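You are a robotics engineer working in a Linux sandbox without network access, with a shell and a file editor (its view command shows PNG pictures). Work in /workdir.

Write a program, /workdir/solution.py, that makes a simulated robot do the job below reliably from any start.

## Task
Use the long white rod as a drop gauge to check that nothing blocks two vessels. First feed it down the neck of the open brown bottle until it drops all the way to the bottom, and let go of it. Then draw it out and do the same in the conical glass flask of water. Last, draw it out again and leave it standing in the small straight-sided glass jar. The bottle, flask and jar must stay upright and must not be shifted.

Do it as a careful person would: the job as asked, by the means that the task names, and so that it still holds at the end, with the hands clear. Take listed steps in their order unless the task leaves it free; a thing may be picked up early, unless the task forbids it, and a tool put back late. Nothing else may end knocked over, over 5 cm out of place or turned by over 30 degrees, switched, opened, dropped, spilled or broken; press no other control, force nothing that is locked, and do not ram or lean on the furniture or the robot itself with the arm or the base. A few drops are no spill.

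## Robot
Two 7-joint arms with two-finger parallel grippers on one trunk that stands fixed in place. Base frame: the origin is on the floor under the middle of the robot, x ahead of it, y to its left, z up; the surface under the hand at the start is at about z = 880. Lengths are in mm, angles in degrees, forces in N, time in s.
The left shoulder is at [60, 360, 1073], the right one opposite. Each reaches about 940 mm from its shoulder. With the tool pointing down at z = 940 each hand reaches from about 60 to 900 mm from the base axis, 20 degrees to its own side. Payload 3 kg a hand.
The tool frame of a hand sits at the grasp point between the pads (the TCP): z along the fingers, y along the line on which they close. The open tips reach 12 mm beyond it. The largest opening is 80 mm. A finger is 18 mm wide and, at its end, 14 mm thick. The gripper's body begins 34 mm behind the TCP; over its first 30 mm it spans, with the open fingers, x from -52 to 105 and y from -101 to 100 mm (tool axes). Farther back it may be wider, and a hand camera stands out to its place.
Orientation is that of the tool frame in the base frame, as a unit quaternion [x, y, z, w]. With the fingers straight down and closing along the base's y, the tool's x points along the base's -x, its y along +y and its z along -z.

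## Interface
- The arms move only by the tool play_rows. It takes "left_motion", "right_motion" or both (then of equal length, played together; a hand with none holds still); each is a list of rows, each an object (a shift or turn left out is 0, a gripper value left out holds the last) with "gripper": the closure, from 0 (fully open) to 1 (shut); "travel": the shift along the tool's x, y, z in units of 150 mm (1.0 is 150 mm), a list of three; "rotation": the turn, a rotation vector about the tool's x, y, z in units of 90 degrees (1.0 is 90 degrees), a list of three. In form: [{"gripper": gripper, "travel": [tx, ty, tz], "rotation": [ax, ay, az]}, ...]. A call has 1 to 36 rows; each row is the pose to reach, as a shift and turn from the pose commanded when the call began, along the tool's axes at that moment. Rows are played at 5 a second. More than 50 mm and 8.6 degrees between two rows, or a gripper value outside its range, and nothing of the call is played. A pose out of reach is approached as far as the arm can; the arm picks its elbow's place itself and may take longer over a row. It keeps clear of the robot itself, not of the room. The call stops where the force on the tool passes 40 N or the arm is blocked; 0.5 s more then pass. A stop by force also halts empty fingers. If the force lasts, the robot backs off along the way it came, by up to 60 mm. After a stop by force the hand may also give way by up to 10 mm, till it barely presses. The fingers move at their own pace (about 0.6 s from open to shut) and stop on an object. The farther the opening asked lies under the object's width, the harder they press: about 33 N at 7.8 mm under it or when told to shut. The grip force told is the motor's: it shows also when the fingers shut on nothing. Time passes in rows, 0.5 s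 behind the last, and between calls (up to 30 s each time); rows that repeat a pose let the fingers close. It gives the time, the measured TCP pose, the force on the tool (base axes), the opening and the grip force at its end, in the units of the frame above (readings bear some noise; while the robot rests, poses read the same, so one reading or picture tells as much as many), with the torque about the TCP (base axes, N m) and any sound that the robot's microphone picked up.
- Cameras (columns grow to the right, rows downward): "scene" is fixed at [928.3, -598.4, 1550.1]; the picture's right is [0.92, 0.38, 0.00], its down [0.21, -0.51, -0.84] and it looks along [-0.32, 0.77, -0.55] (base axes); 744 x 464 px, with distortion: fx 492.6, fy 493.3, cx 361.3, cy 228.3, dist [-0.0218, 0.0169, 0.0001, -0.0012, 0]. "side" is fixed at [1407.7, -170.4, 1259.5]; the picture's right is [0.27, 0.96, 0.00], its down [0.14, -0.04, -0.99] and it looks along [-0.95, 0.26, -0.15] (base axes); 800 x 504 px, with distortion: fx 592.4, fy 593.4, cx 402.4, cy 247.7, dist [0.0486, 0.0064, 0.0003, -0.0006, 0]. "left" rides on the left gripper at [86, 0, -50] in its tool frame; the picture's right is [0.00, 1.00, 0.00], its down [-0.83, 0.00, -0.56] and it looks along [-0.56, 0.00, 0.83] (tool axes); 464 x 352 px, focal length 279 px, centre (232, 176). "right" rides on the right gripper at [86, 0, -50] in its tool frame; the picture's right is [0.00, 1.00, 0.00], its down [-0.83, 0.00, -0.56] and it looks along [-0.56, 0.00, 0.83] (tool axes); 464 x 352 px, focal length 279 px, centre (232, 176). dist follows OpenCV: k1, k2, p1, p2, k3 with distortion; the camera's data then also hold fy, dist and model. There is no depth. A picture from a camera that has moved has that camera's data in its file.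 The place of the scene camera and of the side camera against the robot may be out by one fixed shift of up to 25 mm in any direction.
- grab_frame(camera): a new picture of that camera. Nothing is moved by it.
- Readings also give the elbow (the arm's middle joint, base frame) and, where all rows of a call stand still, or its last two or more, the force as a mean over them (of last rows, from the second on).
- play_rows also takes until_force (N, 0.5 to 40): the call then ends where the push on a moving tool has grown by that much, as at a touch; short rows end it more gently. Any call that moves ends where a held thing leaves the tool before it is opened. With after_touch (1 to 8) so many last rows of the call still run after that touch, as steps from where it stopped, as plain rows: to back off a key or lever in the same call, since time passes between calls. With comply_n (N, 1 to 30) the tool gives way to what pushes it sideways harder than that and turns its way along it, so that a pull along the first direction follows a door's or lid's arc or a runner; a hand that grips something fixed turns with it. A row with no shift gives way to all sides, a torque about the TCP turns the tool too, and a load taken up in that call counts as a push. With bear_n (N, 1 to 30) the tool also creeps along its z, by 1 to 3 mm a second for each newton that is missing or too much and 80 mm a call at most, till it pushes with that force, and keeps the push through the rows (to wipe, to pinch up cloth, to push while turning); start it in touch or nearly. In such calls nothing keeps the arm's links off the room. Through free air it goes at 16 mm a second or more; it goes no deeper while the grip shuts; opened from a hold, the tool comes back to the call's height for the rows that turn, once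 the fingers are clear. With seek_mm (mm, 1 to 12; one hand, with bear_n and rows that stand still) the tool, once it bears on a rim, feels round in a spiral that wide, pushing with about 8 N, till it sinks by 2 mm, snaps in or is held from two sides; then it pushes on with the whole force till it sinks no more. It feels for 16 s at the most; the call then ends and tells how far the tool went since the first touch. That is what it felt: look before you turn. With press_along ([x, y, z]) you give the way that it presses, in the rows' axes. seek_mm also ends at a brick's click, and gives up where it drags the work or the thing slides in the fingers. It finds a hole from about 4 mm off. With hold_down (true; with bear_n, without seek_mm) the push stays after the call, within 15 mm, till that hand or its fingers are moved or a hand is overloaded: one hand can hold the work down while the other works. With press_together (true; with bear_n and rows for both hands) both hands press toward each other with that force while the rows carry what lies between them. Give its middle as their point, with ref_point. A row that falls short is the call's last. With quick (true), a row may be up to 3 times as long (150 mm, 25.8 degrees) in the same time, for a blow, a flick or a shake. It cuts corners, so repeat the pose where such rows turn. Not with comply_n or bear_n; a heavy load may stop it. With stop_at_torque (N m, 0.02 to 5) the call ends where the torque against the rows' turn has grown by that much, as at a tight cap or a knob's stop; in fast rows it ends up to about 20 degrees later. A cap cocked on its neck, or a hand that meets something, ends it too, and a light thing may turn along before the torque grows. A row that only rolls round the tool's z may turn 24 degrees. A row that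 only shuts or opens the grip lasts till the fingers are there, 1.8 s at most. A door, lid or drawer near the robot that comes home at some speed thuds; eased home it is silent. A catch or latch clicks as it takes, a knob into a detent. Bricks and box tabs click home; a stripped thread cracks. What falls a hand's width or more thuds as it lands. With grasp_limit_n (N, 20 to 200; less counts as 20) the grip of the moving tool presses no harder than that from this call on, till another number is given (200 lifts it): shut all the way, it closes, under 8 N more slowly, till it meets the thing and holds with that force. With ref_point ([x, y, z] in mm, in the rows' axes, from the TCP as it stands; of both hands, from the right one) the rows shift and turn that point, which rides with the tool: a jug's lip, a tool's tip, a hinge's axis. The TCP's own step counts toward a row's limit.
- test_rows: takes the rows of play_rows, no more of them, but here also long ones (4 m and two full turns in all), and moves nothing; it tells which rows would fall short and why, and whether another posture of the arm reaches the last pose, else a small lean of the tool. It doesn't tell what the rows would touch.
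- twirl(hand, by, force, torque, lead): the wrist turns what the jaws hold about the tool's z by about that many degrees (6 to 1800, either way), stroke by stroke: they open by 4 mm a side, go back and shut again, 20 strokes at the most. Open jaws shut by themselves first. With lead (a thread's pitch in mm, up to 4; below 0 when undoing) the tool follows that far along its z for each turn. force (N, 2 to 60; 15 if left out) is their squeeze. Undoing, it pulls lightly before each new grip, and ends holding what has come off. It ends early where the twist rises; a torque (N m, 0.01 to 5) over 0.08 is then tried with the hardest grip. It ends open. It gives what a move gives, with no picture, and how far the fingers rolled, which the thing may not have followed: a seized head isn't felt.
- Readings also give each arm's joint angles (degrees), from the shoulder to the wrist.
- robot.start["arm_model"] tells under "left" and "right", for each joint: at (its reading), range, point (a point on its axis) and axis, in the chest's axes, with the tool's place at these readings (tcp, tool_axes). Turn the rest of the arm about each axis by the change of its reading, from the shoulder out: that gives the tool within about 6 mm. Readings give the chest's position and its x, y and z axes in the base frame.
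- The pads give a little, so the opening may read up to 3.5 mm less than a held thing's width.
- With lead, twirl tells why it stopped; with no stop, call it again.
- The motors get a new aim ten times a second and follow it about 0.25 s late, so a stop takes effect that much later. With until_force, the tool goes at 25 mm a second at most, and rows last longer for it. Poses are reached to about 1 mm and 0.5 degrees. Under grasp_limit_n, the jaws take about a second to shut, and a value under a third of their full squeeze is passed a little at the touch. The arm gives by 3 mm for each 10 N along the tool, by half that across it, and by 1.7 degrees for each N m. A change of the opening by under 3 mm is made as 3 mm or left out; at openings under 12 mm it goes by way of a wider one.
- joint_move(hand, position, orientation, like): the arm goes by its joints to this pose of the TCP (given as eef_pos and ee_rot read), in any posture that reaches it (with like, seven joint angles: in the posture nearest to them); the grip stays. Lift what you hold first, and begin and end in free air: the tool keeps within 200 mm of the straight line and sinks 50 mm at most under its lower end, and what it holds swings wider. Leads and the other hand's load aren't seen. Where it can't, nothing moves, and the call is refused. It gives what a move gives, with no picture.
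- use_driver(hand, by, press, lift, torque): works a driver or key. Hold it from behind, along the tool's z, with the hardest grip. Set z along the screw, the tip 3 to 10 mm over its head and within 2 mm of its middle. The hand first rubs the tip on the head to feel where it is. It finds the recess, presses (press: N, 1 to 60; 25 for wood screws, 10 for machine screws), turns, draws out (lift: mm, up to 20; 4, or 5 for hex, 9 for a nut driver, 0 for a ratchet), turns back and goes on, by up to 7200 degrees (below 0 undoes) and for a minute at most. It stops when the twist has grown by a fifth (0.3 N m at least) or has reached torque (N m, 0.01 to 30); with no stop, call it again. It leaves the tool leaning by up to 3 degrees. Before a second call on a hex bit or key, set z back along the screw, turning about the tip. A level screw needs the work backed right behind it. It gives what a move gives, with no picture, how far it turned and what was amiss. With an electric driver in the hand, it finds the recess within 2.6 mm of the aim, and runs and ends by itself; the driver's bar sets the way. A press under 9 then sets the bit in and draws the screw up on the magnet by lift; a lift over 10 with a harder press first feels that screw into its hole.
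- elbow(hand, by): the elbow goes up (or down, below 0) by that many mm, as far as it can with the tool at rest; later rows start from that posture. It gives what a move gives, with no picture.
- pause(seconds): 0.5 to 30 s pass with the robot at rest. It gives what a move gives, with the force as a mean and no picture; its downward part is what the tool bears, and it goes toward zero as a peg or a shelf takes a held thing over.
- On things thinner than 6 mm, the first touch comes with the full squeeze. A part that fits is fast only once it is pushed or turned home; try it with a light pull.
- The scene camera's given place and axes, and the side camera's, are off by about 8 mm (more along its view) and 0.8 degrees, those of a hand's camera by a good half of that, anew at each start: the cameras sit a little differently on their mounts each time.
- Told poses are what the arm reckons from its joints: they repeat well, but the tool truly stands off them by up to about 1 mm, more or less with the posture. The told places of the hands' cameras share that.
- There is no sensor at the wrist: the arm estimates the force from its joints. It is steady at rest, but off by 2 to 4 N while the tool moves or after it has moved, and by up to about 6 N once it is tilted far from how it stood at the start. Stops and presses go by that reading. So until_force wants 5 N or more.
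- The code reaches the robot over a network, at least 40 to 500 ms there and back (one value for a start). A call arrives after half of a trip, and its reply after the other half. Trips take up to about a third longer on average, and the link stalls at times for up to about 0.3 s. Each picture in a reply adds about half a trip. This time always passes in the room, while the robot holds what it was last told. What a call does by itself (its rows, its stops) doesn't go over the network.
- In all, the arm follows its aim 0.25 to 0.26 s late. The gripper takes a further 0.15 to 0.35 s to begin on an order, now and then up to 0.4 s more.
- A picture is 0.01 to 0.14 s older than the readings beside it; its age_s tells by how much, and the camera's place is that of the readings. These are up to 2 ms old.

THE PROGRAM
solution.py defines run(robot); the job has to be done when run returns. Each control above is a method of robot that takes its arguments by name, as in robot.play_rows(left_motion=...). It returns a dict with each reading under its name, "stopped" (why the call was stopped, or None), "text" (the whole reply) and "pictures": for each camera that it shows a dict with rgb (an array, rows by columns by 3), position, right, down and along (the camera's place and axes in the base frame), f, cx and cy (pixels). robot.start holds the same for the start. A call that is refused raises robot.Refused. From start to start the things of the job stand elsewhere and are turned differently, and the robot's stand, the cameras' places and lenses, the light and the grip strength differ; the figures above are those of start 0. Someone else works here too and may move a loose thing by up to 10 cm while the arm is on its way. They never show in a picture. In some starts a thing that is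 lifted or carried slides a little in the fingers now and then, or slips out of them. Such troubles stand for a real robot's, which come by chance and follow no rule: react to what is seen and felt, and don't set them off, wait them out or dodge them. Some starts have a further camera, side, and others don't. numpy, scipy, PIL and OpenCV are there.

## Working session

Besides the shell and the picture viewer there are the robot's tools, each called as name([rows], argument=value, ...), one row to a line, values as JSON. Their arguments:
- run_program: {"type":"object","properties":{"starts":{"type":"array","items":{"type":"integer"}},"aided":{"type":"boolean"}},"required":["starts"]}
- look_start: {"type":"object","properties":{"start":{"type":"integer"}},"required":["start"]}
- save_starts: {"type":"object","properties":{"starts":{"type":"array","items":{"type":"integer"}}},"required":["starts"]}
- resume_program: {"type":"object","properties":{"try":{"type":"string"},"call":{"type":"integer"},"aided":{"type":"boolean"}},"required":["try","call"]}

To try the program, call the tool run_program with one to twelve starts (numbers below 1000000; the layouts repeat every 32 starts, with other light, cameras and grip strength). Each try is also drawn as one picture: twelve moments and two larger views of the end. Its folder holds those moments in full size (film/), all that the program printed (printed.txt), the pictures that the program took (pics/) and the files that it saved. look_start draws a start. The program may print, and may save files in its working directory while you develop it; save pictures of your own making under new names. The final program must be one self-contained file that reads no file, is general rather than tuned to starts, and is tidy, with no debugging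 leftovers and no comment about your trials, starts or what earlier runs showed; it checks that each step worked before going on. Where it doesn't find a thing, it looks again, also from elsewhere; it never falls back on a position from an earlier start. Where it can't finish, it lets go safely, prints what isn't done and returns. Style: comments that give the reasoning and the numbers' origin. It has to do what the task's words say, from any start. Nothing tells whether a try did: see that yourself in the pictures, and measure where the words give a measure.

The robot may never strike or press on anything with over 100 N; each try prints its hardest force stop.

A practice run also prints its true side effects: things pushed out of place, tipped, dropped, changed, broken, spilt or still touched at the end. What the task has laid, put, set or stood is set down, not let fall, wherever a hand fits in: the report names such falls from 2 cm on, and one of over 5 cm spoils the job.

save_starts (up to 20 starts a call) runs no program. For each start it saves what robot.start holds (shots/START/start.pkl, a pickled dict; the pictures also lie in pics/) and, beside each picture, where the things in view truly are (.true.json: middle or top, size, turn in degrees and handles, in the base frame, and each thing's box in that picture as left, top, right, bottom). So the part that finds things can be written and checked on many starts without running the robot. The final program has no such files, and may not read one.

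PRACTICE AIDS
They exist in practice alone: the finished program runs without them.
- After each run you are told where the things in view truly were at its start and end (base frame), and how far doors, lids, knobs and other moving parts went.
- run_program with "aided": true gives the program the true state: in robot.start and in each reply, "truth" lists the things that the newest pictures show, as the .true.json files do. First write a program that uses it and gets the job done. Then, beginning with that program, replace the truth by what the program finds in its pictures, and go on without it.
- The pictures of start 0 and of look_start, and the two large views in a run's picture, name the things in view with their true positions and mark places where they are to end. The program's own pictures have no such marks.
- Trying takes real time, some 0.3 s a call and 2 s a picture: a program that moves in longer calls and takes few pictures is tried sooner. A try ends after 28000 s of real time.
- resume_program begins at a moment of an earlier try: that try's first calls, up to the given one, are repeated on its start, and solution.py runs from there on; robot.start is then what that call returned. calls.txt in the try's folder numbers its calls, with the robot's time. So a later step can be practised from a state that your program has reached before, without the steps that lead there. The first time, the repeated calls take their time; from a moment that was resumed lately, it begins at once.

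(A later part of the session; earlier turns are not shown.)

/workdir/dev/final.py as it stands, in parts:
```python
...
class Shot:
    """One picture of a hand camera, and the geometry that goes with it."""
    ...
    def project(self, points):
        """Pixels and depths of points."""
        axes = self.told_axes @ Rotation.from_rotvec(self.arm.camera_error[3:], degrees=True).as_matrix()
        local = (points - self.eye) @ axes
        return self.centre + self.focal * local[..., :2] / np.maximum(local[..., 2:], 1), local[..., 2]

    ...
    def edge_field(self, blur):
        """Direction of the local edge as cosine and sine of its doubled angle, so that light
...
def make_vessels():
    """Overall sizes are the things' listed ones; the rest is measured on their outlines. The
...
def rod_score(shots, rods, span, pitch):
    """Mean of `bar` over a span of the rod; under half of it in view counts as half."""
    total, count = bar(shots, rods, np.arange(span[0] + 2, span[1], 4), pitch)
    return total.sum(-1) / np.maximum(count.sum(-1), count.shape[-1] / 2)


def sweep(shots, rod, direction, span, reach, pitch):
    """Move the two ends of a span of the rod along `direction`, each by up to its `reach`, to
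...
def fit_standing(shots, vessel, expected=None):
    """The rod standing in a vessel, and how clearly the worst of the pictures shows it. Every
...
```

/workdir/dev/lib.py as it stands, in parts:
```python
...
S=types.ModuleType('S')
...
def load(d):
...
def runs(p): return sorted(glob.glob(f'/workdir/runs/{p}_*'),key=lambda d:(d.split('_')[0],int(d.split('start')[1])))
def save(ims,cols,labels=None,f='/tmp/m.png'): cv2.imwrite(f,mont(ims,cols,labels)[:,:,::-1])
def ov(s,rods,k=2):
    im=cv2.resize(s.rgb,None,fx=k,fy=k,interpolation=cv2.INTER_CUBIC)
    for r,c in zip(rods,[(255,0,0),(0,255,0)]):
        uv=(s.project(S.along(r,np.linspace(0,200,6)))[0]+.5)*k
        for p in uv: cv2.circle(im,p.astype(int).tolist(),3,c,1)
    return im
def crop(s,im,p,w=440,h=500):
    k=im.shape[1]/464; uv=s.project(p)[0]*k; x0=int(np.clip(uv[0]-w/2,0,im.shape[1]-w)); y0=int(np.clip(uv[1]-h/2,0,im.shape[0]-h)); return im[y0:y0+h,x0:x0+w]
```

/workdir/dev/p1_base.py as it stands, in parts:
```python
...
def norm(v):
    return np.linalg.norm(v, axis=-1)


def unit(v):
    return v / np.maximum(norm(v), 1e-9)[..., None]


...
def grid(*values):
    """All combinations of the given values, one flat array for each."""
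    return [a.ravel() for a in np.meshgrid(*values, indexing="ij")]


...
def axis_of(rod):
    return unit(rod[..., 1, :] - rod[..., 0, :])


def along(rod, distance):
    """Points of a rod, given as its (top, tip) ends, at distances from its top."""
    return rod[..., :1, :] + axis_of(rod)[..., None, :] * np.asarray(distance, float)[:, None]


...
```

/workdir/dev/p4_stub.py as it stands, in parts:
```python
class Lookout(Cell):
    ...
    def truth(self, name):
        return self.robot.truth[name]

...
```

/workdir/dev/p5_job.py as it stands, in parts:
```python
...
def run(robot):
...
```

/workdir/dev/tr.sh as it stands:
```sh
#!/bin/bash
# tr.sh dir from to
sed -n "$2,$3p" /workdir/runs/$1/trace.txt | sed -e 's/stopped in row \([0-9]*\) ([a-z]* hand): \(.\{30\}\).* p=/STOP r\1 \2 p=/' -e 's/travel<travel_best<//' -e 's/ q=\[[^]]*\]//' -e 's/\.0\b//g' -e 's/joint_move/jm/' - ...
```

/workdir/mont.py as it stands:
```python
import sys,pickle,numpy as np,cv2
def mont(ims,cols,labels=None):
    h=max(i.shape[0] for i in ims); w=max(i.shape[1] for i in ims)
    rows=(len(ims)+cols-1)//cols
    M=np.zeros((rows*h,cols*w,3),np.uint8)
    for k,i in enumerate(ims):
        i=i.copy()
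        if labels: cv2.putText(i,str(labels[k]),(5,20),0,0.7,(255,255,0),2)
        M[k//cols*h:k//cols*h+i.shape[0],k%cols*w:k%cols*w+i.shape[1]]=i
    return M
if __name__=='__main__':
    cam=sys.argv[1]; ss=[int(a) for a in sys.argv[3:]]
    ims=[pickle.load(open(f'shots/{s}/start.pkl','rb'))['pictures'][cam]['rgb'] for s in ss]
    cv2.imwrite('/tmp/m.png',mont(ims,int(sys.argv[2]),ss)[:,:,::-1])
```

View /tmp/m.png

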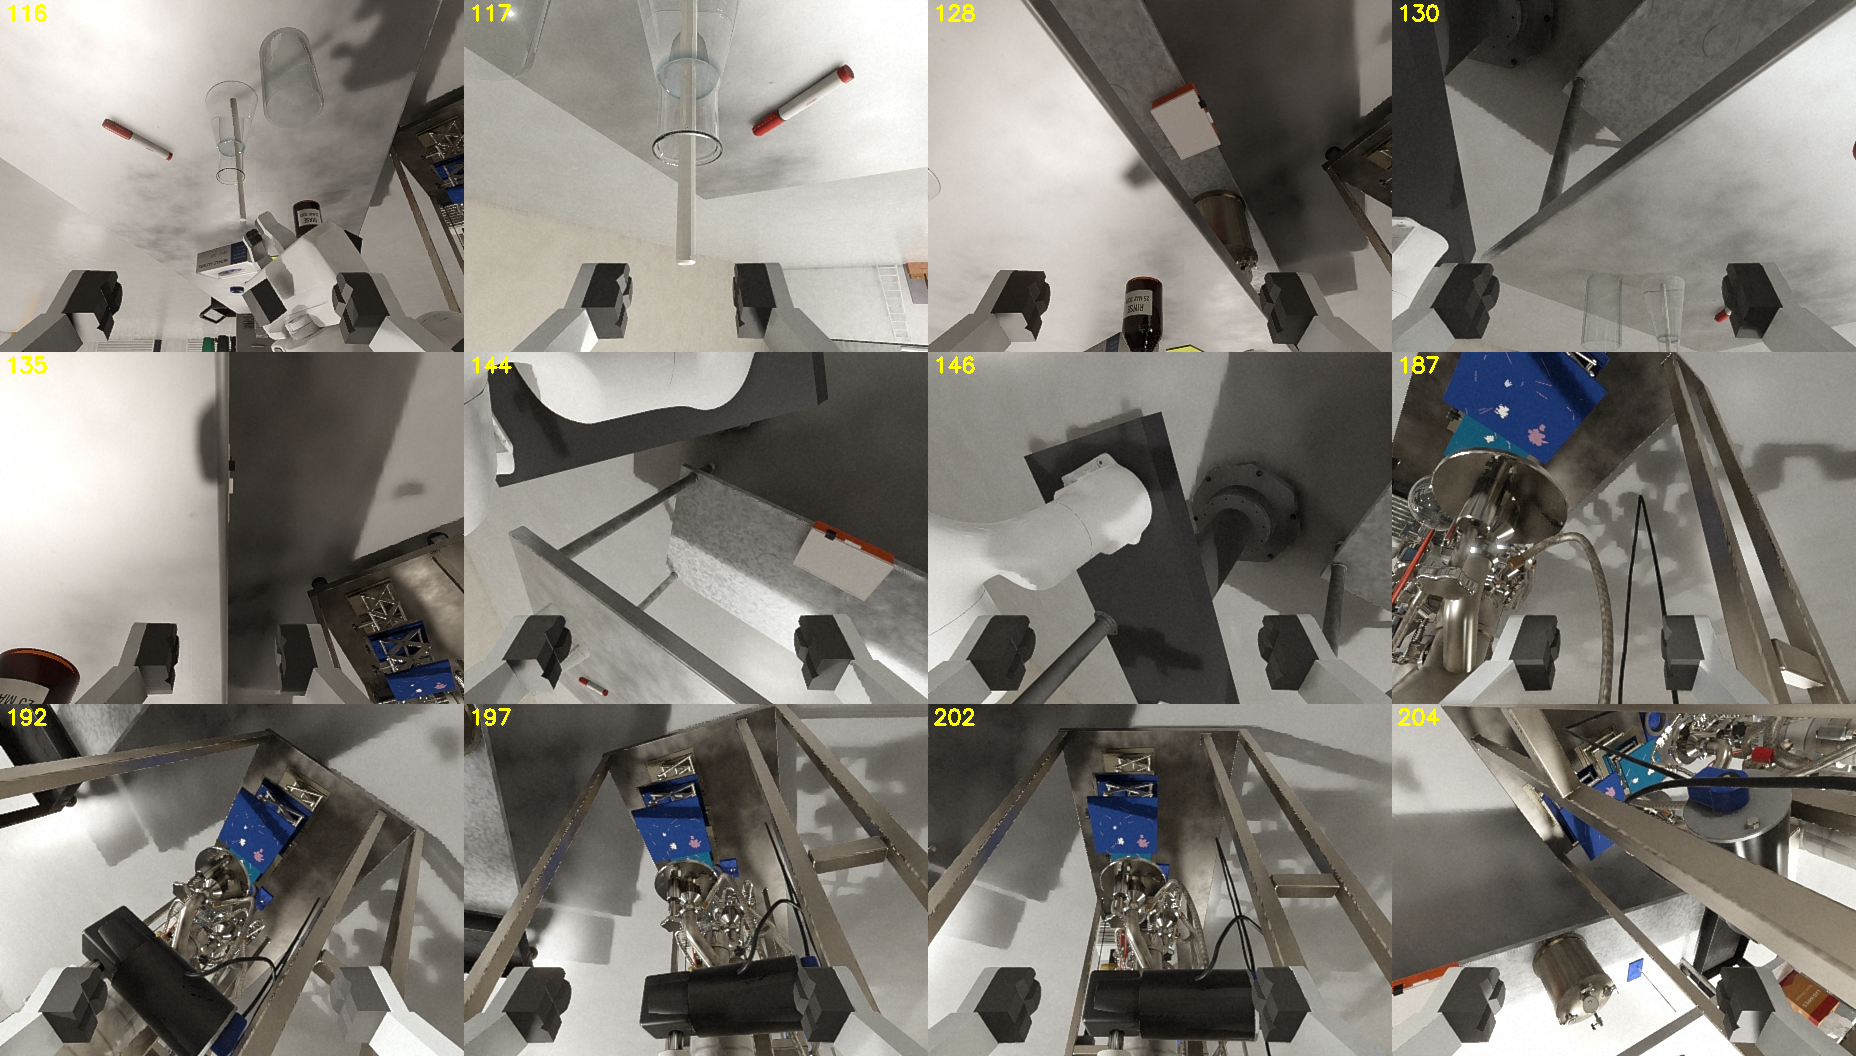

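```bash
cd /workdir/dev && export OMP_NUM_THREADS=1 OPENBLAS_NUM_THREADS=1; grep -v ' jm \| joint_move \| grab_frame ' ../runs/013_start36/trace.txt | head -40 | cut -c1-150; grep -n 'LIKE jar' ../runs/013_start36/trace.txt | tail -8; n=$(grep -n '^122 ' ../runs/013_start38/trace.txt | cut -d: -f1); ./tr.sh 013_start38 $n $((n+16)); python - <<'E'
import json,glob,numpy as np
for n in range(32):
    T={}
    for f in glob.glob(f'/workdir/shots/{n}/pics/*.true.json'):
        for t in json.load(open(f))['things']: T[t['name']]=t
    P=np.array([T[k]['centre'][:2] for k in("white stirring rod","lab bottle","conical flask","rod jar")])
    c=P[1:].mean(0)
    print(n,'az',np.degrees(np.arctan2(P[:,1],P[:,0])).round(),'r',np.hypot(*P.T).round(),'spread',np.linalg.norm(P-c,axis=1).max().round(),'pair',np.linalg.norm(P[:,None]-P,axis=2).max().round())
E
```

```text
   LIKE bottle locate p=2 q=0.55 err=[ 0.75 -0.17]
   LIKE bottle locate p=0.5 q=0.70 err=[ 1.75 -0.67]
   LIKE flask find_vessel p=5 q=0.20 err=[ 0. -1.]
   LIKE flask locate p=2 q=0.33 err=[ 0. -1.]
   LIKE flask locate p=0.5 q=0.50 err=[0. 0.]
   LIKE jar find_vessel p=5 q=0.13 err=[-178.  976.]
   LIKE jar locate p=2 q=0.17 err=[-120. 1002.]
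   LIKE jar locate p=0.5 q=0.20 err=[-121. 1004.]
   LIKE jar locate p=2 q=0.20 err=[-116.45  907.07]
   LIKE jar locate p=0.5 q=0.23 err=[-116.45  907.07]
   LIKE jar locate p=2 q=0.09 err=[291. 392.]
   LIKE jar locate p=0.5 q=0.11 err=[291.5 389. ]
   LIKE jar locate p=2 q=0.15 err=[-157. 1084.]
   LIKE jar locate p=0.5 q=0.21 err=[-157.5 1085. ]
   LIKE jar locate p=2 q=0.18 err=[ -95.48 1039.  ]
   LIKE jar locate p=0.5 q=0.22 err=[ -96.98 1040.  ]
   FIT lying q=0.92 lat=0.6 along=-2.8 dtilt=-0.0
   LIKE jar find_vessel p=5 q=0.10 err=[-188. 1011.]
   LIKE jar locate p=2 q=0.20 err=[-164.  915.]
   LIKE jar locate p=0.5 q=0.23 err=[-165.   915.5]
   LIKE jar locate p=2 q=0.11 err=[-219.19  823.26]
   LIKE jar locate p=0.5 q=0.14 err=[-219.69  821.26]
   LIKE jar locate p=2 q=0.14 err=[ 49. 859.]
   LIKE jar locate p=0.5 q=0.15 err=[ 51.  858.5]
   LIKE jar locate p=2 q=0.18 err=[-229.  919.]
   LIKE jar locate p=0.5 q=0.21 err=[-230.  919.]
78 139.8 play_rows right jaws<pick_up  p=[686.7, -303.2, 1246.9] F=[-0.3, -0.3, -0.3] o=36.2 g=0.1 q=[0, 8, 4, 84, 6, 80, -42] ROD [570.0, 53.0, 884.0
80 148.9 play_rows right glide<pick_up  p=[595.5, 100.4, 961.3] F=[0.3, -1.0, 0.0] o=36.2 g=0.0 q=[39, 34, 2, 86, -2, 60, -19] ROD [570.0, 53.0, 884.0
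   FIT lying q=0.82 lat=0.5 along=6.2 dtilt=-0.0
82 152.7 play_rows right glide<pick_up  p=[591.4, 92.0, 898.9] F=[-0.4, -1.9, -0.2] o=36.2 g=0.1 q=[38, 37, 3, 91, -2, 52, -19] ROD [570.0, 53.0, 884.
83 155.7 play_rows right glide<shift<pick_up stopped in row 11 (right hand): the force on the tool changed by as much as was asked; the commanded pose
84 156.9 play_rows right glide<shift<pick_up  p=[591.3, 92.1, 893.4] F=[-0.4, -1.9, -0.2] o=36.2 g=0.0 q=[38, 37, 3, 91, -2, 52, -18] ROD [570.0, 53.0
85 159.1 play_rows right jaws<grip<pick_up  p=[591.3, 92.1, 893.3] F=[-0.4, -1.8, -0.2] o=6.5 g=32.2 q=[38, 37, 3, 91, -2, 52, -18] ROD [569.0, 54.0, 
86 162.6 play_rows right glide<shift<pick_up  p=[591.7, 91.7, 1078.8] F=[-0.4, -0.4, -1.4] o=6.5 g=31.9 q=[37, 27, 4, 79, -2, 74, -19] ROD [570.0, 54.
   FIT held_pass_over q=0.70 lat=1.0 along=-5.8 dtilt=-0.3
92 176.4 play_rows left jaws<pass_over  p=[347.1, 374.6, 1285.1] F=[1.9, -0.5, -0.5] o=35.8 g=0.0 q=[4, -49, -7, 130, 3, 94, -61] ROD [391.0, 288.0, 1
95 183.9 play_rows left glide<pass_over  p=[434.9, 340.5, 1108.8] F=[-0.5, -0.5, -0.1] o=35.8 g=0.0 q=[-12, 4, -4, 117, 32, 120, 36] ROD [390.0, 288.0
96 186.1 play_rows left jaws<grip<pass_over  p=[435.1, 340.5, 1108.9] F=[0.2, -0.8, 0.1] o=7.6 g=32.0 q=[-12, 4, -4, 117, 32, 120, 36] ROD [390.0, 288
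97 188.2 play_rows right jaws<let_go<pass_over  p=[369.8, 251.5, 1147.1] F=[1.8, 0.1, -1.7] o=35.5 g=0.1 q=[48, 29, 1, 77, 54, 91, -179] ROD [390.0, 2
98 190.3 play_rows right glide<shift<let_go<pass_over  p=[407.4, 230.9, 1173.5] F=[3.2, 1.9, -0.7] o=35.5 g=0.1 q=[44, 31, 1, 70, 54, 97, -178] ROD [3
217:   LIKE jar locate p=0.5 q=0.35 err=[-169.65  915.99]
222:   LIKE jar locate p=2 q=0.26 err=[-131.73  838.37]
223:   LIKE jar locate p=0.5 q=0.29 err=[-131.23  838.87]
231:   LIKE jar find_vessel p=5 q=0.17 err=[2. 1.]
236:   LIKE jar locate p=2 q=0.33 err=[0. 1.]
237:   LIKE jar locate p=0.5 q=0.43 err=[0. 0.]
244:   LIKE jar recheck p=0.7 q=0.42 err=[0.29 0.87]
249:   LIKE jar recheck p=0.7 q=0.43 err=[0.03 0.82]
122 259.1 jm left draw_out  p=[748, 198.1, 1086.2] F=[1.1, -2.6, 0.5] o=35.6 g=0.1 ROD [778, 169, 984] -153 176
123 262.6 jm right look<watch<draw_out  p=[639.6, 18.6, 1210.9] F=[1.1, -1, 0] o=80 g=0.1 ROD [778, 169, 984] -153 176
124 262.6 gf right snap<look<watch<draw_out  ROD [778, 169, 984] -153 176
125 262.6 gf left snap<draw_out  ROD [778, 169, 984] -153 176
   FIT standing_flask q=0.34 lat=8.3 along=-1.7 dtilt=3
   LIKE flask recheck p=0.7 q=0.31 err=[-2.32 -2.97]
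126 267 pr left glide<draw_out  p=[776.1, 171.1, 1054.3] F=[0.1, -1, 0.3] o=35.6 g=0.2 ROD [778, 169, 984] -153 176
127 269.4 pr left jaws<grip<draw_out  p=[776, 171.1, 1054.4] F=[-0.4, -1, 0] o=7.8 g=22 ROD [786, 172, 985] -154 171 MOVED conical flask [778, 160, 952]->[783, 168, 952]
128 271.8 pr left glide<draw_out  p=[775.1, 153.9, 1057.3] F=[0.6, -0.8, 0.2] o=7.8 g=22.3 ROD [786, 163, 985] -154 169 inhand_err=[-0.8  0.   4. ]
129 275.2 pr left glide<draw_out  p=[771.3, 150.1, 1149.3] F=[0.6, -1.3, -0.7] o=7.8 g=21.9 ROD [778, 154, 1076] -153 173 inhand_err=[-0.2  0.2  3.3] MOVED conical flask [783, 168, 952]->[784, 165, 952]
130 275.2 gf right snap<draw_out  ROD [778, 154, 1076] -153 173
131 275.2 gf left snap<see_held<draw_out  ROD [778, 154, 1076] -153 173
   FIT held_draw_out q=0.58 lat=0.8 along=2 dtilt=-0.1
132 280 pr left glide<draw_out  p=[781.5, 160.9, 1244.3] F=[0.2, -2.5, -1.2] o=7.8 g=22.3 ROD [780, 161, 1171] -153 179 inhand_err=[ 1.3 -0.6  1. ]
133 283.8 jm right park<feed  p=[391.5, -480.7, 1338.7] F=[0.4, -2.4, 0.4] o=80 g=0.1 ROD [780, 161, 1171] -154 179 inhand_err=[ 1.7 -0.5  1.4]
134 285.5 jm left feed  p=[818.1, 130.6, 1249.5] F=[0.3, -0.6, -1.2] o=7.8 g=21.8 ROD [816, 132, 1176] -154 179 inhand_err=[ 1.7 -0.6  0.9]
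135 286.9 jm left feed  p=[805, -77.9, 1209.6] F=[-0.9, -0.5, 0.9] o=7.8 g=22.1 ROD [804, -77, 1136] -154 179 inhand_err=[ 1.6 -0.1  1.1]
0 az [ 9. 23. -8.  4.] r [678. 793. 915. 495.] spread 284.0 pair 478.0
1 az [ 9. 16. -0.  4.] r [628. 917. 780. 511.] spread 226.0 pair 433.0
2 az [  5.  18.  19. -16.] r [622. 853. 677. 684.] spread 291.0 pair 475.0
3 az [  5.  17.  -0. -17.] r [622. 926. 868. 698.] spread 261.0 pair 518.0
4 az [  5.  20.  -7. -29.] r [572. 695. 817. 455.] spread 293.0 pair 521.0
5 az [  0.  14.  -9. -24.] r [620. 762. 812. 457.] spread 276.0 pair 490.0
6 az [ 0.  2. 12. -6.] r [620. 875. 794. 815.] spread 204.0 pair 256.0
7 az [  5.  18. -17. -24.] r [622. 754. 727. 647.] spread 317.0 pair 510.0
8 az [  5.  18.   6. -16.] r [622. 807. 932. 737.] spread 266.0 pair 453.0
9 az [ 5. -4. 17. -8.] r [672. 898. 836. 563.] spread 224.0 pair 404.0
10 az [  5.  -3.  12. -19.] r [622. 887. 773. 723.] spread 215.0 pair 405.0
11 az [  0.  18.  -7. -16.] r [670. 745. 884. 736.] spread 263.0 pair 434.0
12 az [  0.  10.  -8. -26.] r [570. 956. 742. 522.] spread 316.0 pair 613.0
13 az [  5.  19. -14. -18.] r [622. 753. 621. 518.] spread 285.0 pair 457.0
14 az [ 9. 29. -1. -4.] r [628. 727. 789. 510.] spread 251.0 pair 408.0
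15 az [  5.  -4.   5. -11.] r [622. 828. 933. 455.] spread 294.0 pair 508.0
16 az [  9.  23.  13. -19.] r [628. 865. 872. 607.] spread 356.0 pair 588.0
17 az [  0.   3.  -7. -19.] r [670. 871. 911. 695.] spread 205.0 pair 354.0
18 az [55. 55. 42. 45.] r [ 629. 1061.  927.  439.] spread 367.0 pair 631.0
19 az [  5.  25.   1. -27.] r [622. 719. 913. 597.] spread 330.0 pair 582.0
20 az [  5.  21.   4. -26.] r [622. 844. 819. 734.] spread 346.0 pair 640.0
21 az [  5.   8.  21. -27.] r [572. 831. 697. 575.] spread 328.0 pair 524.0
22 az [  5.   8.   1. -16.] r [622. 887. 776. 733.] spread 202.0 pair 381.0
23 az [  5.  23. -12. -23.] r [572. 776. 653. 547.] spread 336.0 pair 564.0
24 az [  0.   1.  -8. -16.] r [570. 766. 776. 453.] spread 227.0 pair 357.0
25 az [ 0.  6. -3.  1.] r [670. 929. 920. 804.] spread 213.0 pair 272.0
26 az [  6.  21.  -5. -29.] r [523. 825. 817. 608.] spread 324.0 pair 631.0
27 az [  5.  19.   6. -21.] r [622. 917. 862. 708.] spread 327.0 pair 590.0
28 az [  5.  16. -12.  -6.] r [572. 726. 843. 452.] spread 237.0 pair 397.0
29 az [  9.   7.  -9. -10.] r [628. 766. 518. 655.] spread 174.0 pair 302.0
30 az [  5.   5.  -5. -24.] r [622. 814. 793. 465.] spread 281.0 pair 467.0
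31 az [  9.  24.  -3. -12.] r [628. 648. 882. 506.] spread 240.0 pair 424.0
```

```bash
cd /workdir/dev && export OMP_NUM_THREADS=1 OPENBLAS_NUM_THREADS=1; cat > a.py <<'E'
from lib import *
arms,shots=load('/workdir/runs/013_start38')
D={s.n:s for s in shots}
V=S.make_vessels(); v=V[1]; v.foot=D[124].state['feet'][1]
print(v.foot, D[124].feet[1], {h:a.camera_error for h,a in arms.items()})
print(D[124].state['resting'])
rod,q=S.fit_standing([D[124],D[125]],v,D[124].state['resting']); print(rod,q,D[124].truth['white stirring rod'])
ims=[ov(D[n],[rod,D[124].state['resting']]) for n in (124,125)]
arms,shots=load('/workdir/runs/013_start36')
sel=[s for s in shots if s.n<76]
print([(s.n,s.tag[5:30]) for s in sel][:3])
top=np.hstack(ims)
bot=mont([s.rgb for s in sel if s.n in(2,4,6,8,10,12,22,24,27,29) or 22<s.n<30][:8],4,None)
print([s.n for s in sel])
cv2.imwrite('/tmp/m.png',np.vstack([top,bot[:,:top.shape[1]]])[...,::-1])
E
python a.py
```

```text
[780.68 161.03 880.  ] [778. 160. 880.] {'left': array([-3.12, -0.13, -5.06,  0.68,  0.11,  0.77]), 'right': array([ 3.04, -0.19, -1.3 ,  0.74, -0.19, -0.37])}
[[ 775.98  171.7  1083.28]
 [ 792.06  177.07  884.  ]]
[[ 772.96  169.51 1082.5 ]
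 [ 794.85  180.47  884.  ]] 0.3448145940669543 {'name': 'white stirring rod', 'centre': [778.0, 169.0, 984.0], 'size': [8.0, 8.0, 200.0], 'yaw': -153.0, 'tilt': 176, 'foot_top_z': [884.0, 1084.0]}
[(2, 'look<find_missing'), (4, 'look<find_missing'), (6, 'look<find_missing')]
[2, 4, 6, 8, 10, 12, 14, 16, 18, 20, 23, 25, 27, 29, 31, 33, 36, 38, 40, 42, 44, 46, 48, 51, 53, 55, 57, 59, 62, 64, 66, 68, 70, 72, 74]
```

View /tmp/m.png

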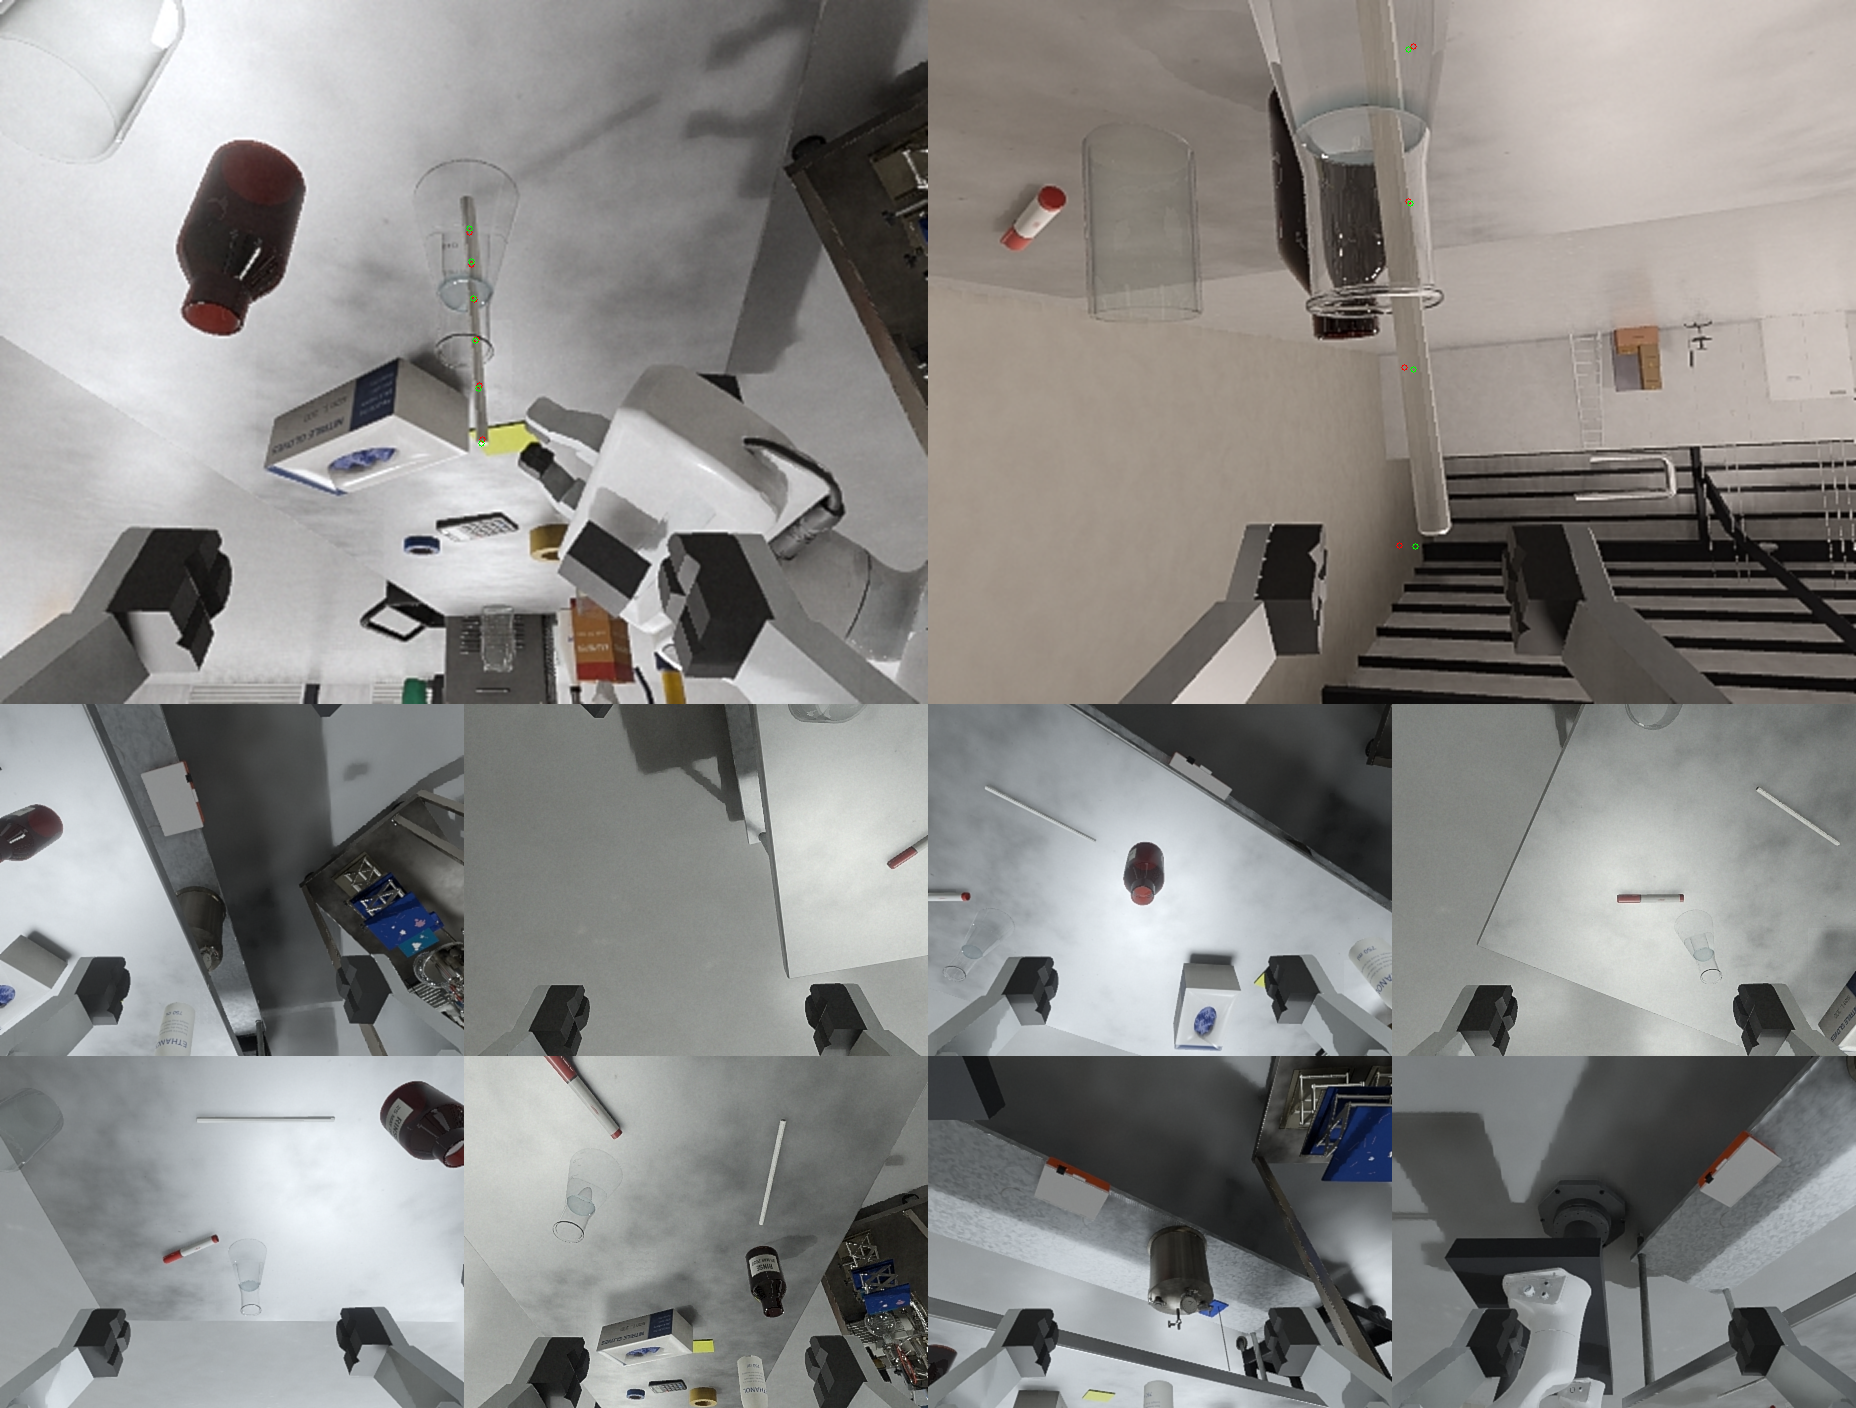

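```bash
cd /workdir/dev && export OMP_NUM_THREADS=1 OPENBLAS_NUM_THREADS=1; cat > mkset.py <<'E'
"""Collect standing cases (with and without the rod) into one small file."""
from lib import *
import sys
out=[]
def pack(s): return dict(h=s.arm.name,cam=s.arm.camera_error.copy(),pos=s.pos,rot=s.rot,opening=s.opening,told_eye=s.told_eye,told_axes=s.told_axes,focal=s.focal,centre=s.centre,rgb=s.rgb,view_depth=s.view_depth.astype(np.float16),n=s.n,run=s.run,tag=s.tag,state=s.state,truth=s.truth,feet=s.feet)
for p in sys.argv[1:]:
    for d in runs(p):
        try: arms,shots=load(d)
        except Exception as e: print(d,e); continue
        pickle.dump([pack(s) for s in shots],open('/workdir/dev/sets/'+os.path.basename(d)+'.pkl','wb'))
E
mkdir -p sets; python mkset.py 008 009 013; du -sh sets; cat >> lib.py <<'E'
def fast(run):
    out=[]
    for p in pickle.load(open(f'/workdir/dev/sets/{run}.pkl','rb')):
        s=S.Shot.__new__(S.Shot); s.__dict__.update(p); s.arm=types.SimpleNamespace(name=p['h'],camera_error=p['cam']); s.view_depth=p['view_depth'].astype(np.float32)
        g=p['rgb'].mean(2).astype(np.float32); s.grey=cv2.GaussianBlur(g,(0,0),0.7); s.fields={}; out.append(s)
    return out
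def allruns(): return sorted(os.path.basename(f)[:-4] for f in glob.glob('/workdir/dev/sets/*.pkl'))
def standing_cases():
    for r in allruns():
        sh=fast(r)
        for a,b in zip(sh,sh[1:]):
            if b.n==a.n+1 and ((a.tag=='snap<feed' and b.tag=='snap<feed') or (a.tag.startswith('snap<look<watch<draw_out') and b.tag=='snap<draw_out')):
                V=S.make_vessels(); t=b.truth['white stirring rod']
                i=np.argmin([norm(f[:2]-t['centre'][:2]) for f in b.feet]); v=V[i]; v.foot=a.state['feet'][i]
                yield a,b,v,t
def err(rod,t):
    c=np.array(t['centre'])-rod.mean(0); a=S.axis_of(rod); al=c@a
    return norm(c-al*a),np.degrees(np.arccos(abs(a[2])))-min(t['tilt'],180-t['tilt'])
E
cat > a.py <<'E'
from lib import *
sh={s.n:s for s in fast('013_start38')}
a,b=sh[124],sh[125]
rod=np.array([[ 775.98,171.7,1083.28],[792.06,177.07,884.]])
d=unit(np.cross(S.axis_of(rod),rod[0]-b.eye))
f,l=S.grid(np.arange(-15,15.1,.5),np.arange(-30,30.1,1))
rods=rod+np.stack([f,l],1)[...,None]*d
ims=[]
for span in((0,200),(0,55),(55,200)):
  for pitch in(.5,1,2):
    sc=S.rod_score([b],rods,span,pitch); i=sc.argmax(); print(span,pitch,sc.max().round(2),f[i],l[i])
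    ims.append(cv2.applyColorMap(cv2.resize(np.clip(sc.reshape(61,61)*300,0,255).astype(np.uint8),(300,300),interpolation=0),cv2.COLORMAP_JET)[...,::-1])
F=b.edge_field(1.0)[...,0]
top=mont(ims,3,None)
im=cv2.resize(np.clip(-F*127+128,0,255).astype(np.uint8),None,fx=900/352,fy=900/352)[:900]
cv2.imwrite('/tmp/m.png',np.hstack([top[:900,:,::-1],np.dstack([im]*3)[:,300:900]]))
E
python a.py
```

```text
620M	sets
(0, 200) 0.5 0.46 -4.5 16.0
(0, 200) 1 0.35 4.5 -5.0
(0, 200) 2 0.32 4.0 -5.0
(0, 55) 0.5 0.48 -4.5 16.0
(0, 55) 1 0.36 -4.5 17.0
(0, 55) 2 0.3 4.5 -9.0
(55, 200) 0.5 0.41 -4.5 16.0
(55, 200) 1 0.35 4.5 -6.0
(55, 200) 2 0.33 5.0 -6.0
```

View /tmp/m.png

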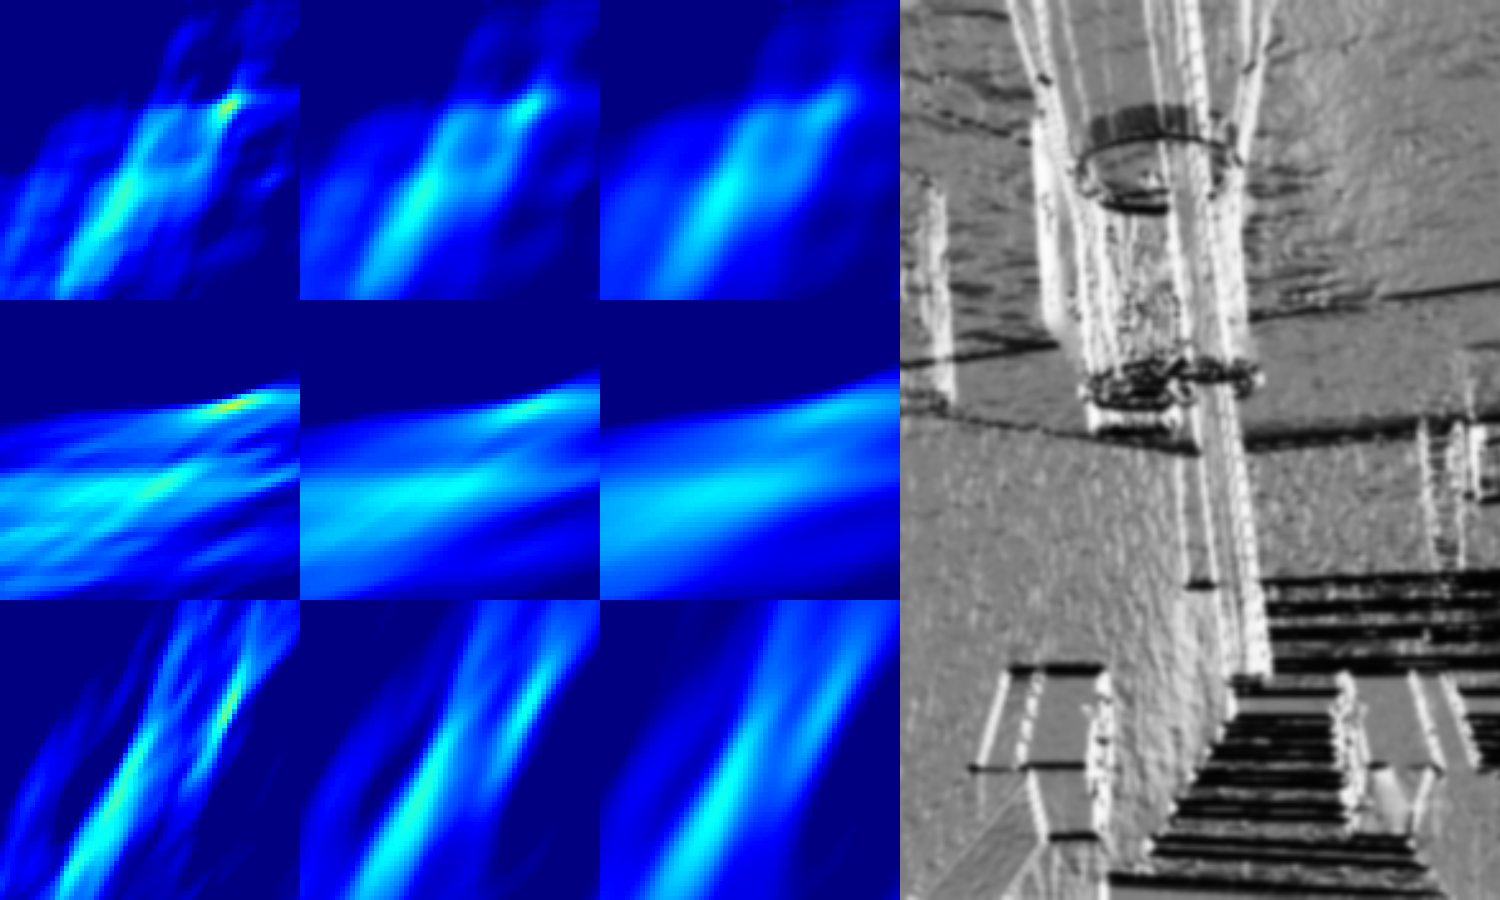

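```bash
cd /workdir/dev && export OMP_NUM_THREADS=1 OPENBLAS_NUM_THREADS=1; cat > a.py <<'E'
from lib import *
import itertools
MODE=[0]
def edge_field(s,blur):
    key=(blur,MODE[0])
    if key not in s.fields:
        gx,gy=(cv2.Scharr(s.grey,cv2.CV_32F,*d,scale=1/32) for d in((1,0),(0,1)))
        e=gx**2+gy**2; grain=4*np.median(e[s.grey<250])+.05
        m=MODE[0]
        den=e if m in(0,3) else cv2.dilate(e,np.ones((3,3))) if m in(1,2) else cv2.dilate(e,cv2.getStructuringElement(cv2.MORPH_CROSS,(3,3)))
        f=np.dstack([gy**2-gx**2,-2*gx*gy])/(den+grain)[...,None]
        f0=cv2.GaussianBlur(f,(0,0),blur)
        if m in(2,3): f0=f0-cv2.GaussianBlur(f,(0,0),5)*.7
        s.fields[key]=f0
    return s.fields[key]
S.Shot.edge_field=edge_field
R={}
for a,b,v,t in standing_cases():
    MODE[0]=0
    rod,q=S.fit_standing([a,b],v,a.state['resting'])
    L=200 if v.clear else 200-v.height+v.floor-4
    if b.run=='013_start38' and v.name=='flask':
        for s in(b,a,b): rod=S.sweep([s],rod,unit(np.cross(S.axis_of(rod),rod[0]-s.eye)),(0,L),(10,25),.5)
    for s in(a,b): 
        rod=S.sweep([s],rod,unit(np.cross(S.axis_of(rod),rod[0]-s.eye)),(0,L),(2,2),.25)
    for k,s in enumerate((a,b)):
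        d=unit(np.cross(S.axis_of(rod),rod[0]-s.eye))
        f,l=S.grid(np.arange(-15,15.1,.5),np.arange(-30,30.1,1)*L/200)
        lines=S.along(rod,(0,L))+np.stack([f,l],1)[...,None]*d; rods=S.along(lines,(0,200))
        near=(abs(f)<2.5)&(abs(l)<6*L/200+1.5)
        far=(abs(f)>4)|(abs(l)>10*L/200+2.5)
        for m in(0,1,2,3,4):
            MODE[0]=m
            sc=S.rod_score([s],rods,(0,L),.5)
            R.setdefault((v.name,k,m),[]).append((sc[near].max(),sc[far].max(),f'{s.run}:{s.n}'))
for k,L in sorted(R.items()):
    A=np.array([x[:2] for x in L]); r=A[:,1]/A[:,0]
    print(k,len(L),'true med %.2f min %.2f  ratio med %.2f p90 %.2f max %.2f'%(np.median(A[:,0]),A[:,0].min(),np.median(r),np.percentile(r,90),r.max()),L[r.argmax()][2],L[A[:,0].argmin()][2])
E
time python a.py
```

```text
('bottle', 0, 0) 34 true med 0.68 min 0.47  ratio med 0.66 p90 0.79 max 0.92 008_start18:105 008_start5:162
('bottle', 0, 1) 34 true med 0.40 min 0.27  ratio med 0.59 p90 0.72 max 1.19 008_start12:65 008_start5:162
('bottle', 0, 2) 34 true med 0.29 min 0.20  ratio med 0.42 p90 0.69 max 1.44 008_start12:65 008_start5:162
('bottle', 0, 3) 34 true med 0.42 min 0.21  ratio med 0.52 p90 0.76 max 0.89 008_start18:105 009_start14:66
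('bottle', 0, 4) 34 true med 0.46 min 0.32  ratio med 0.58 p90 0.72 max 1.11 008_start12:65 008_start5:162
('bottle', 1, 0) 34 true med 0.68 min 0.33  ratio med 0.33 p90 0.46 max 0.80 013_start35:73 009_start17:71
('bottle', 1, 1) 34 true med 0.42 min 0.21  ratio med 0.32 p90 0.50 max 0.78 013_start35:73 009_start17:71
('bottle', 1, 2) 34 true med 0.30 min 0.19  ratio med 0.32 p90 0.51 max 0.86 009_start11:72 013_start38:95
('bottle', 1, 3) 34 true med 0.48 min 0.30  ratio med 0.30 p90 0.48 max 0.80 013_start35:73 013_start36:121
('bottle', 1, 4) 34 true med 0.43 min 0.23  ratio med 0.32 p90 0.50 max 0.78 013_start35:73 009_start17:71
('flask', 0, 0) 33 true med 0.64 min 0.45  ratio med 0.76 p90 0.83 max 0.91 013_start39:99 013_start39:99
('flask', 0, 1) 33 true med 0.38 min 0.28  ratio med 0.76 p90 0.86 max 0.90 009_start17:97 009_start11:98
('flask', 0, 2) 33 true med 0.26 min 0.14  ratio med 0.68 p90 0.80 max 0.86 009_start17:97 009_start11:98
('flask', 0, 3) 33 true med 0.37 min 0.24  ratio med 0.64 p90 0.75 max 0.81 009_start17:97 009_start17:97
('flask', 0, 4) 33 true med 0.41 min 0.32  ratio med 0.74 p90 0.85 max 0.86 009_start17:97 009_start11:98
('flask', 1, 0) 33 true med 0.49 min 0.30  ratio med 0.42 p90 0.64 max 0.93 013_start38:119 013_start13:117
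('flask', 1, 1) 33 true med 0.31 min 0.19  ratio med 0.43 p90 0.64 max 0.91 013_start38:119 013_start13:117
('flask', 1, 2) 33 true med 0.23 min 0.11  ratio med 0.36 p90 0.56 max 0.81 013_start13:117 013_start13:117
('flask', 1, 3) 33 true med 0.37 min 0.17  ratio med 0.37 p90 0.52 max 0.70 013_start38:119 013_start13:117
('flask', 1, 4) 33 true med 0.32 min 0.20  ratio med 0.42 p90 0.65 max 0.92 013_start38:119 013_start13:117
('jar', 0, 0) 16 true med 0.82 min 0.56  ratio med 0.74 p90 0.80 max 0.81 008_start18:179 009_start17:117
('jar', 0, 1) 16 true med 0.51 min 0.36  ratio med 0.65 p90 0.75 max 0.77 008_start12:125 009_start17:117
('jar', 0, 2) 16 true med 0.33 min 0.22  ratio med 0.51 p90 0.61 max 0.69 009_start11:118 009_start17:117
('jar', 0, 3) 16 true med 0.48 min 0.30  ratio med 0.57 p90 0.71 max 0.74 008_start18:179 009_start17:117
('jar', 0, 4) 16 true med 0.54 min 0.39  ratio med 0.66 p90 0.75 max 0.77 008_start12:125 009_start17:117
('jar', 1, 0) 16 true med 0.53 min 0.44  ratio med 0.42 p90 0.52 max 1.34 008_start5:233 013_start38:146
('jar', 1, 1) 16 true med 0.36 min 0.24  ratio med 0.38 p90 0.53 max 1.34 008_start5:233 013_start38:146
('jar', 1, 2) 16 true med 0.23 min 0.13  ratio med 0.38 p90 0.60 max 1.72 008_start5:233 013_start38:146
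('jar', 1, 3) 16 true med 0.34 min 0.24  ratio med 0.38 p90 0.49 max 1.67 008_start5:233 008_start5:233
('jar', 1, 4) 16 true med 0.37 min 0.25  ratio med 0.38 p90 0.53 max 1.35 008_start5:233 013_start38:146
real	0m51.095s
user	0m50.131s
sys	0m2.530s
```

```bash
cd /workdir/dev && export OMP_NUM_THREADS=1 OPENBLAS_NUM_THREADS=1; cat > a.py <<'E'
from lib import *
ims=[];lab=[]
for a,b,v,t in standing_cases():
    rod,q=S.fit_standing([a,b],v,a.state['resting'])
    L=200 if v.clear else 200-v.height+v.floor-4
    if (b.run,b.n) in(('013_start38',119),('013_start13',117),('009_start17',71),('008_start5',233),('013_start35',73),('013_start38',146),('009_start11',72),('013_start36',121),('013_start38',95)):
        for s in(b,a,b): rod=S.sweep([s],rod,unit(np.cross(S.axis_of(rod),rod[0]-s.eye)),(0,L),(10,25),.5)
        pts=S.along(rod,np.arange(0,L,12.)); ac=4*unit(np.cross(S.axis_of(rod),pts-b.eye))
        im=cv2.resize(b.rgb,None,fx=3,fy=3,interpolation=cv2.INTER_CUBIC)
        for sd in(-1,1):
            for p in (b.project(pts+sd*ac)[0]+.5)*3: cv2.circle(im,p.round().astype(int).tolist(),1,(255,0,0),-1)
        ims.append(crop(b,im,S.along(rod,[50])[0],210,900)); lab.append(f'{b.run[4:]}:{b.n}'); print(lab[-1],q,err(rod,t))
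save(ims,9,lab)
E
time python a.py
```

```text
start5:233 0.40597025979070744 (np.float64(0.9744727093123889), np.float64(-0.5241513247913083))
start11:72 0.5400135460918258 (np.float64(1.3890233537398553), np.float64(-0.9072049679803396))
start17:71 0.3189569728013178 (np.float64(1.0783964362555742), np.float64(0.07291098515063599))
start13:117 0.29830742582803865 (np.float64(1.5133135825265551), np.float64(-0.46262076069725655))
start35:73 0.6270542642071227 (np.float64(2.9542517892844864), np.float64(-0.10403384155855422))
start36:121 0.5607960215354069 (np.float64(1.264850458383209), np.float64(0.7537603546425986))
start38:95 0.55723665984503 (np.float64(5.298399198943098), np.float64(-0.5978733980480446))
start38:119 0.3826244802737982 (np.float64(2.2581338111508784), np.float64(-1.7580960126071772))
start38:146 0.4507147894714675 (np.float64(1.096449302585131), np.float64(-0.3524263644986494))
real	0m20.022s
user	0m19.180s
sys	0m1.411s
```

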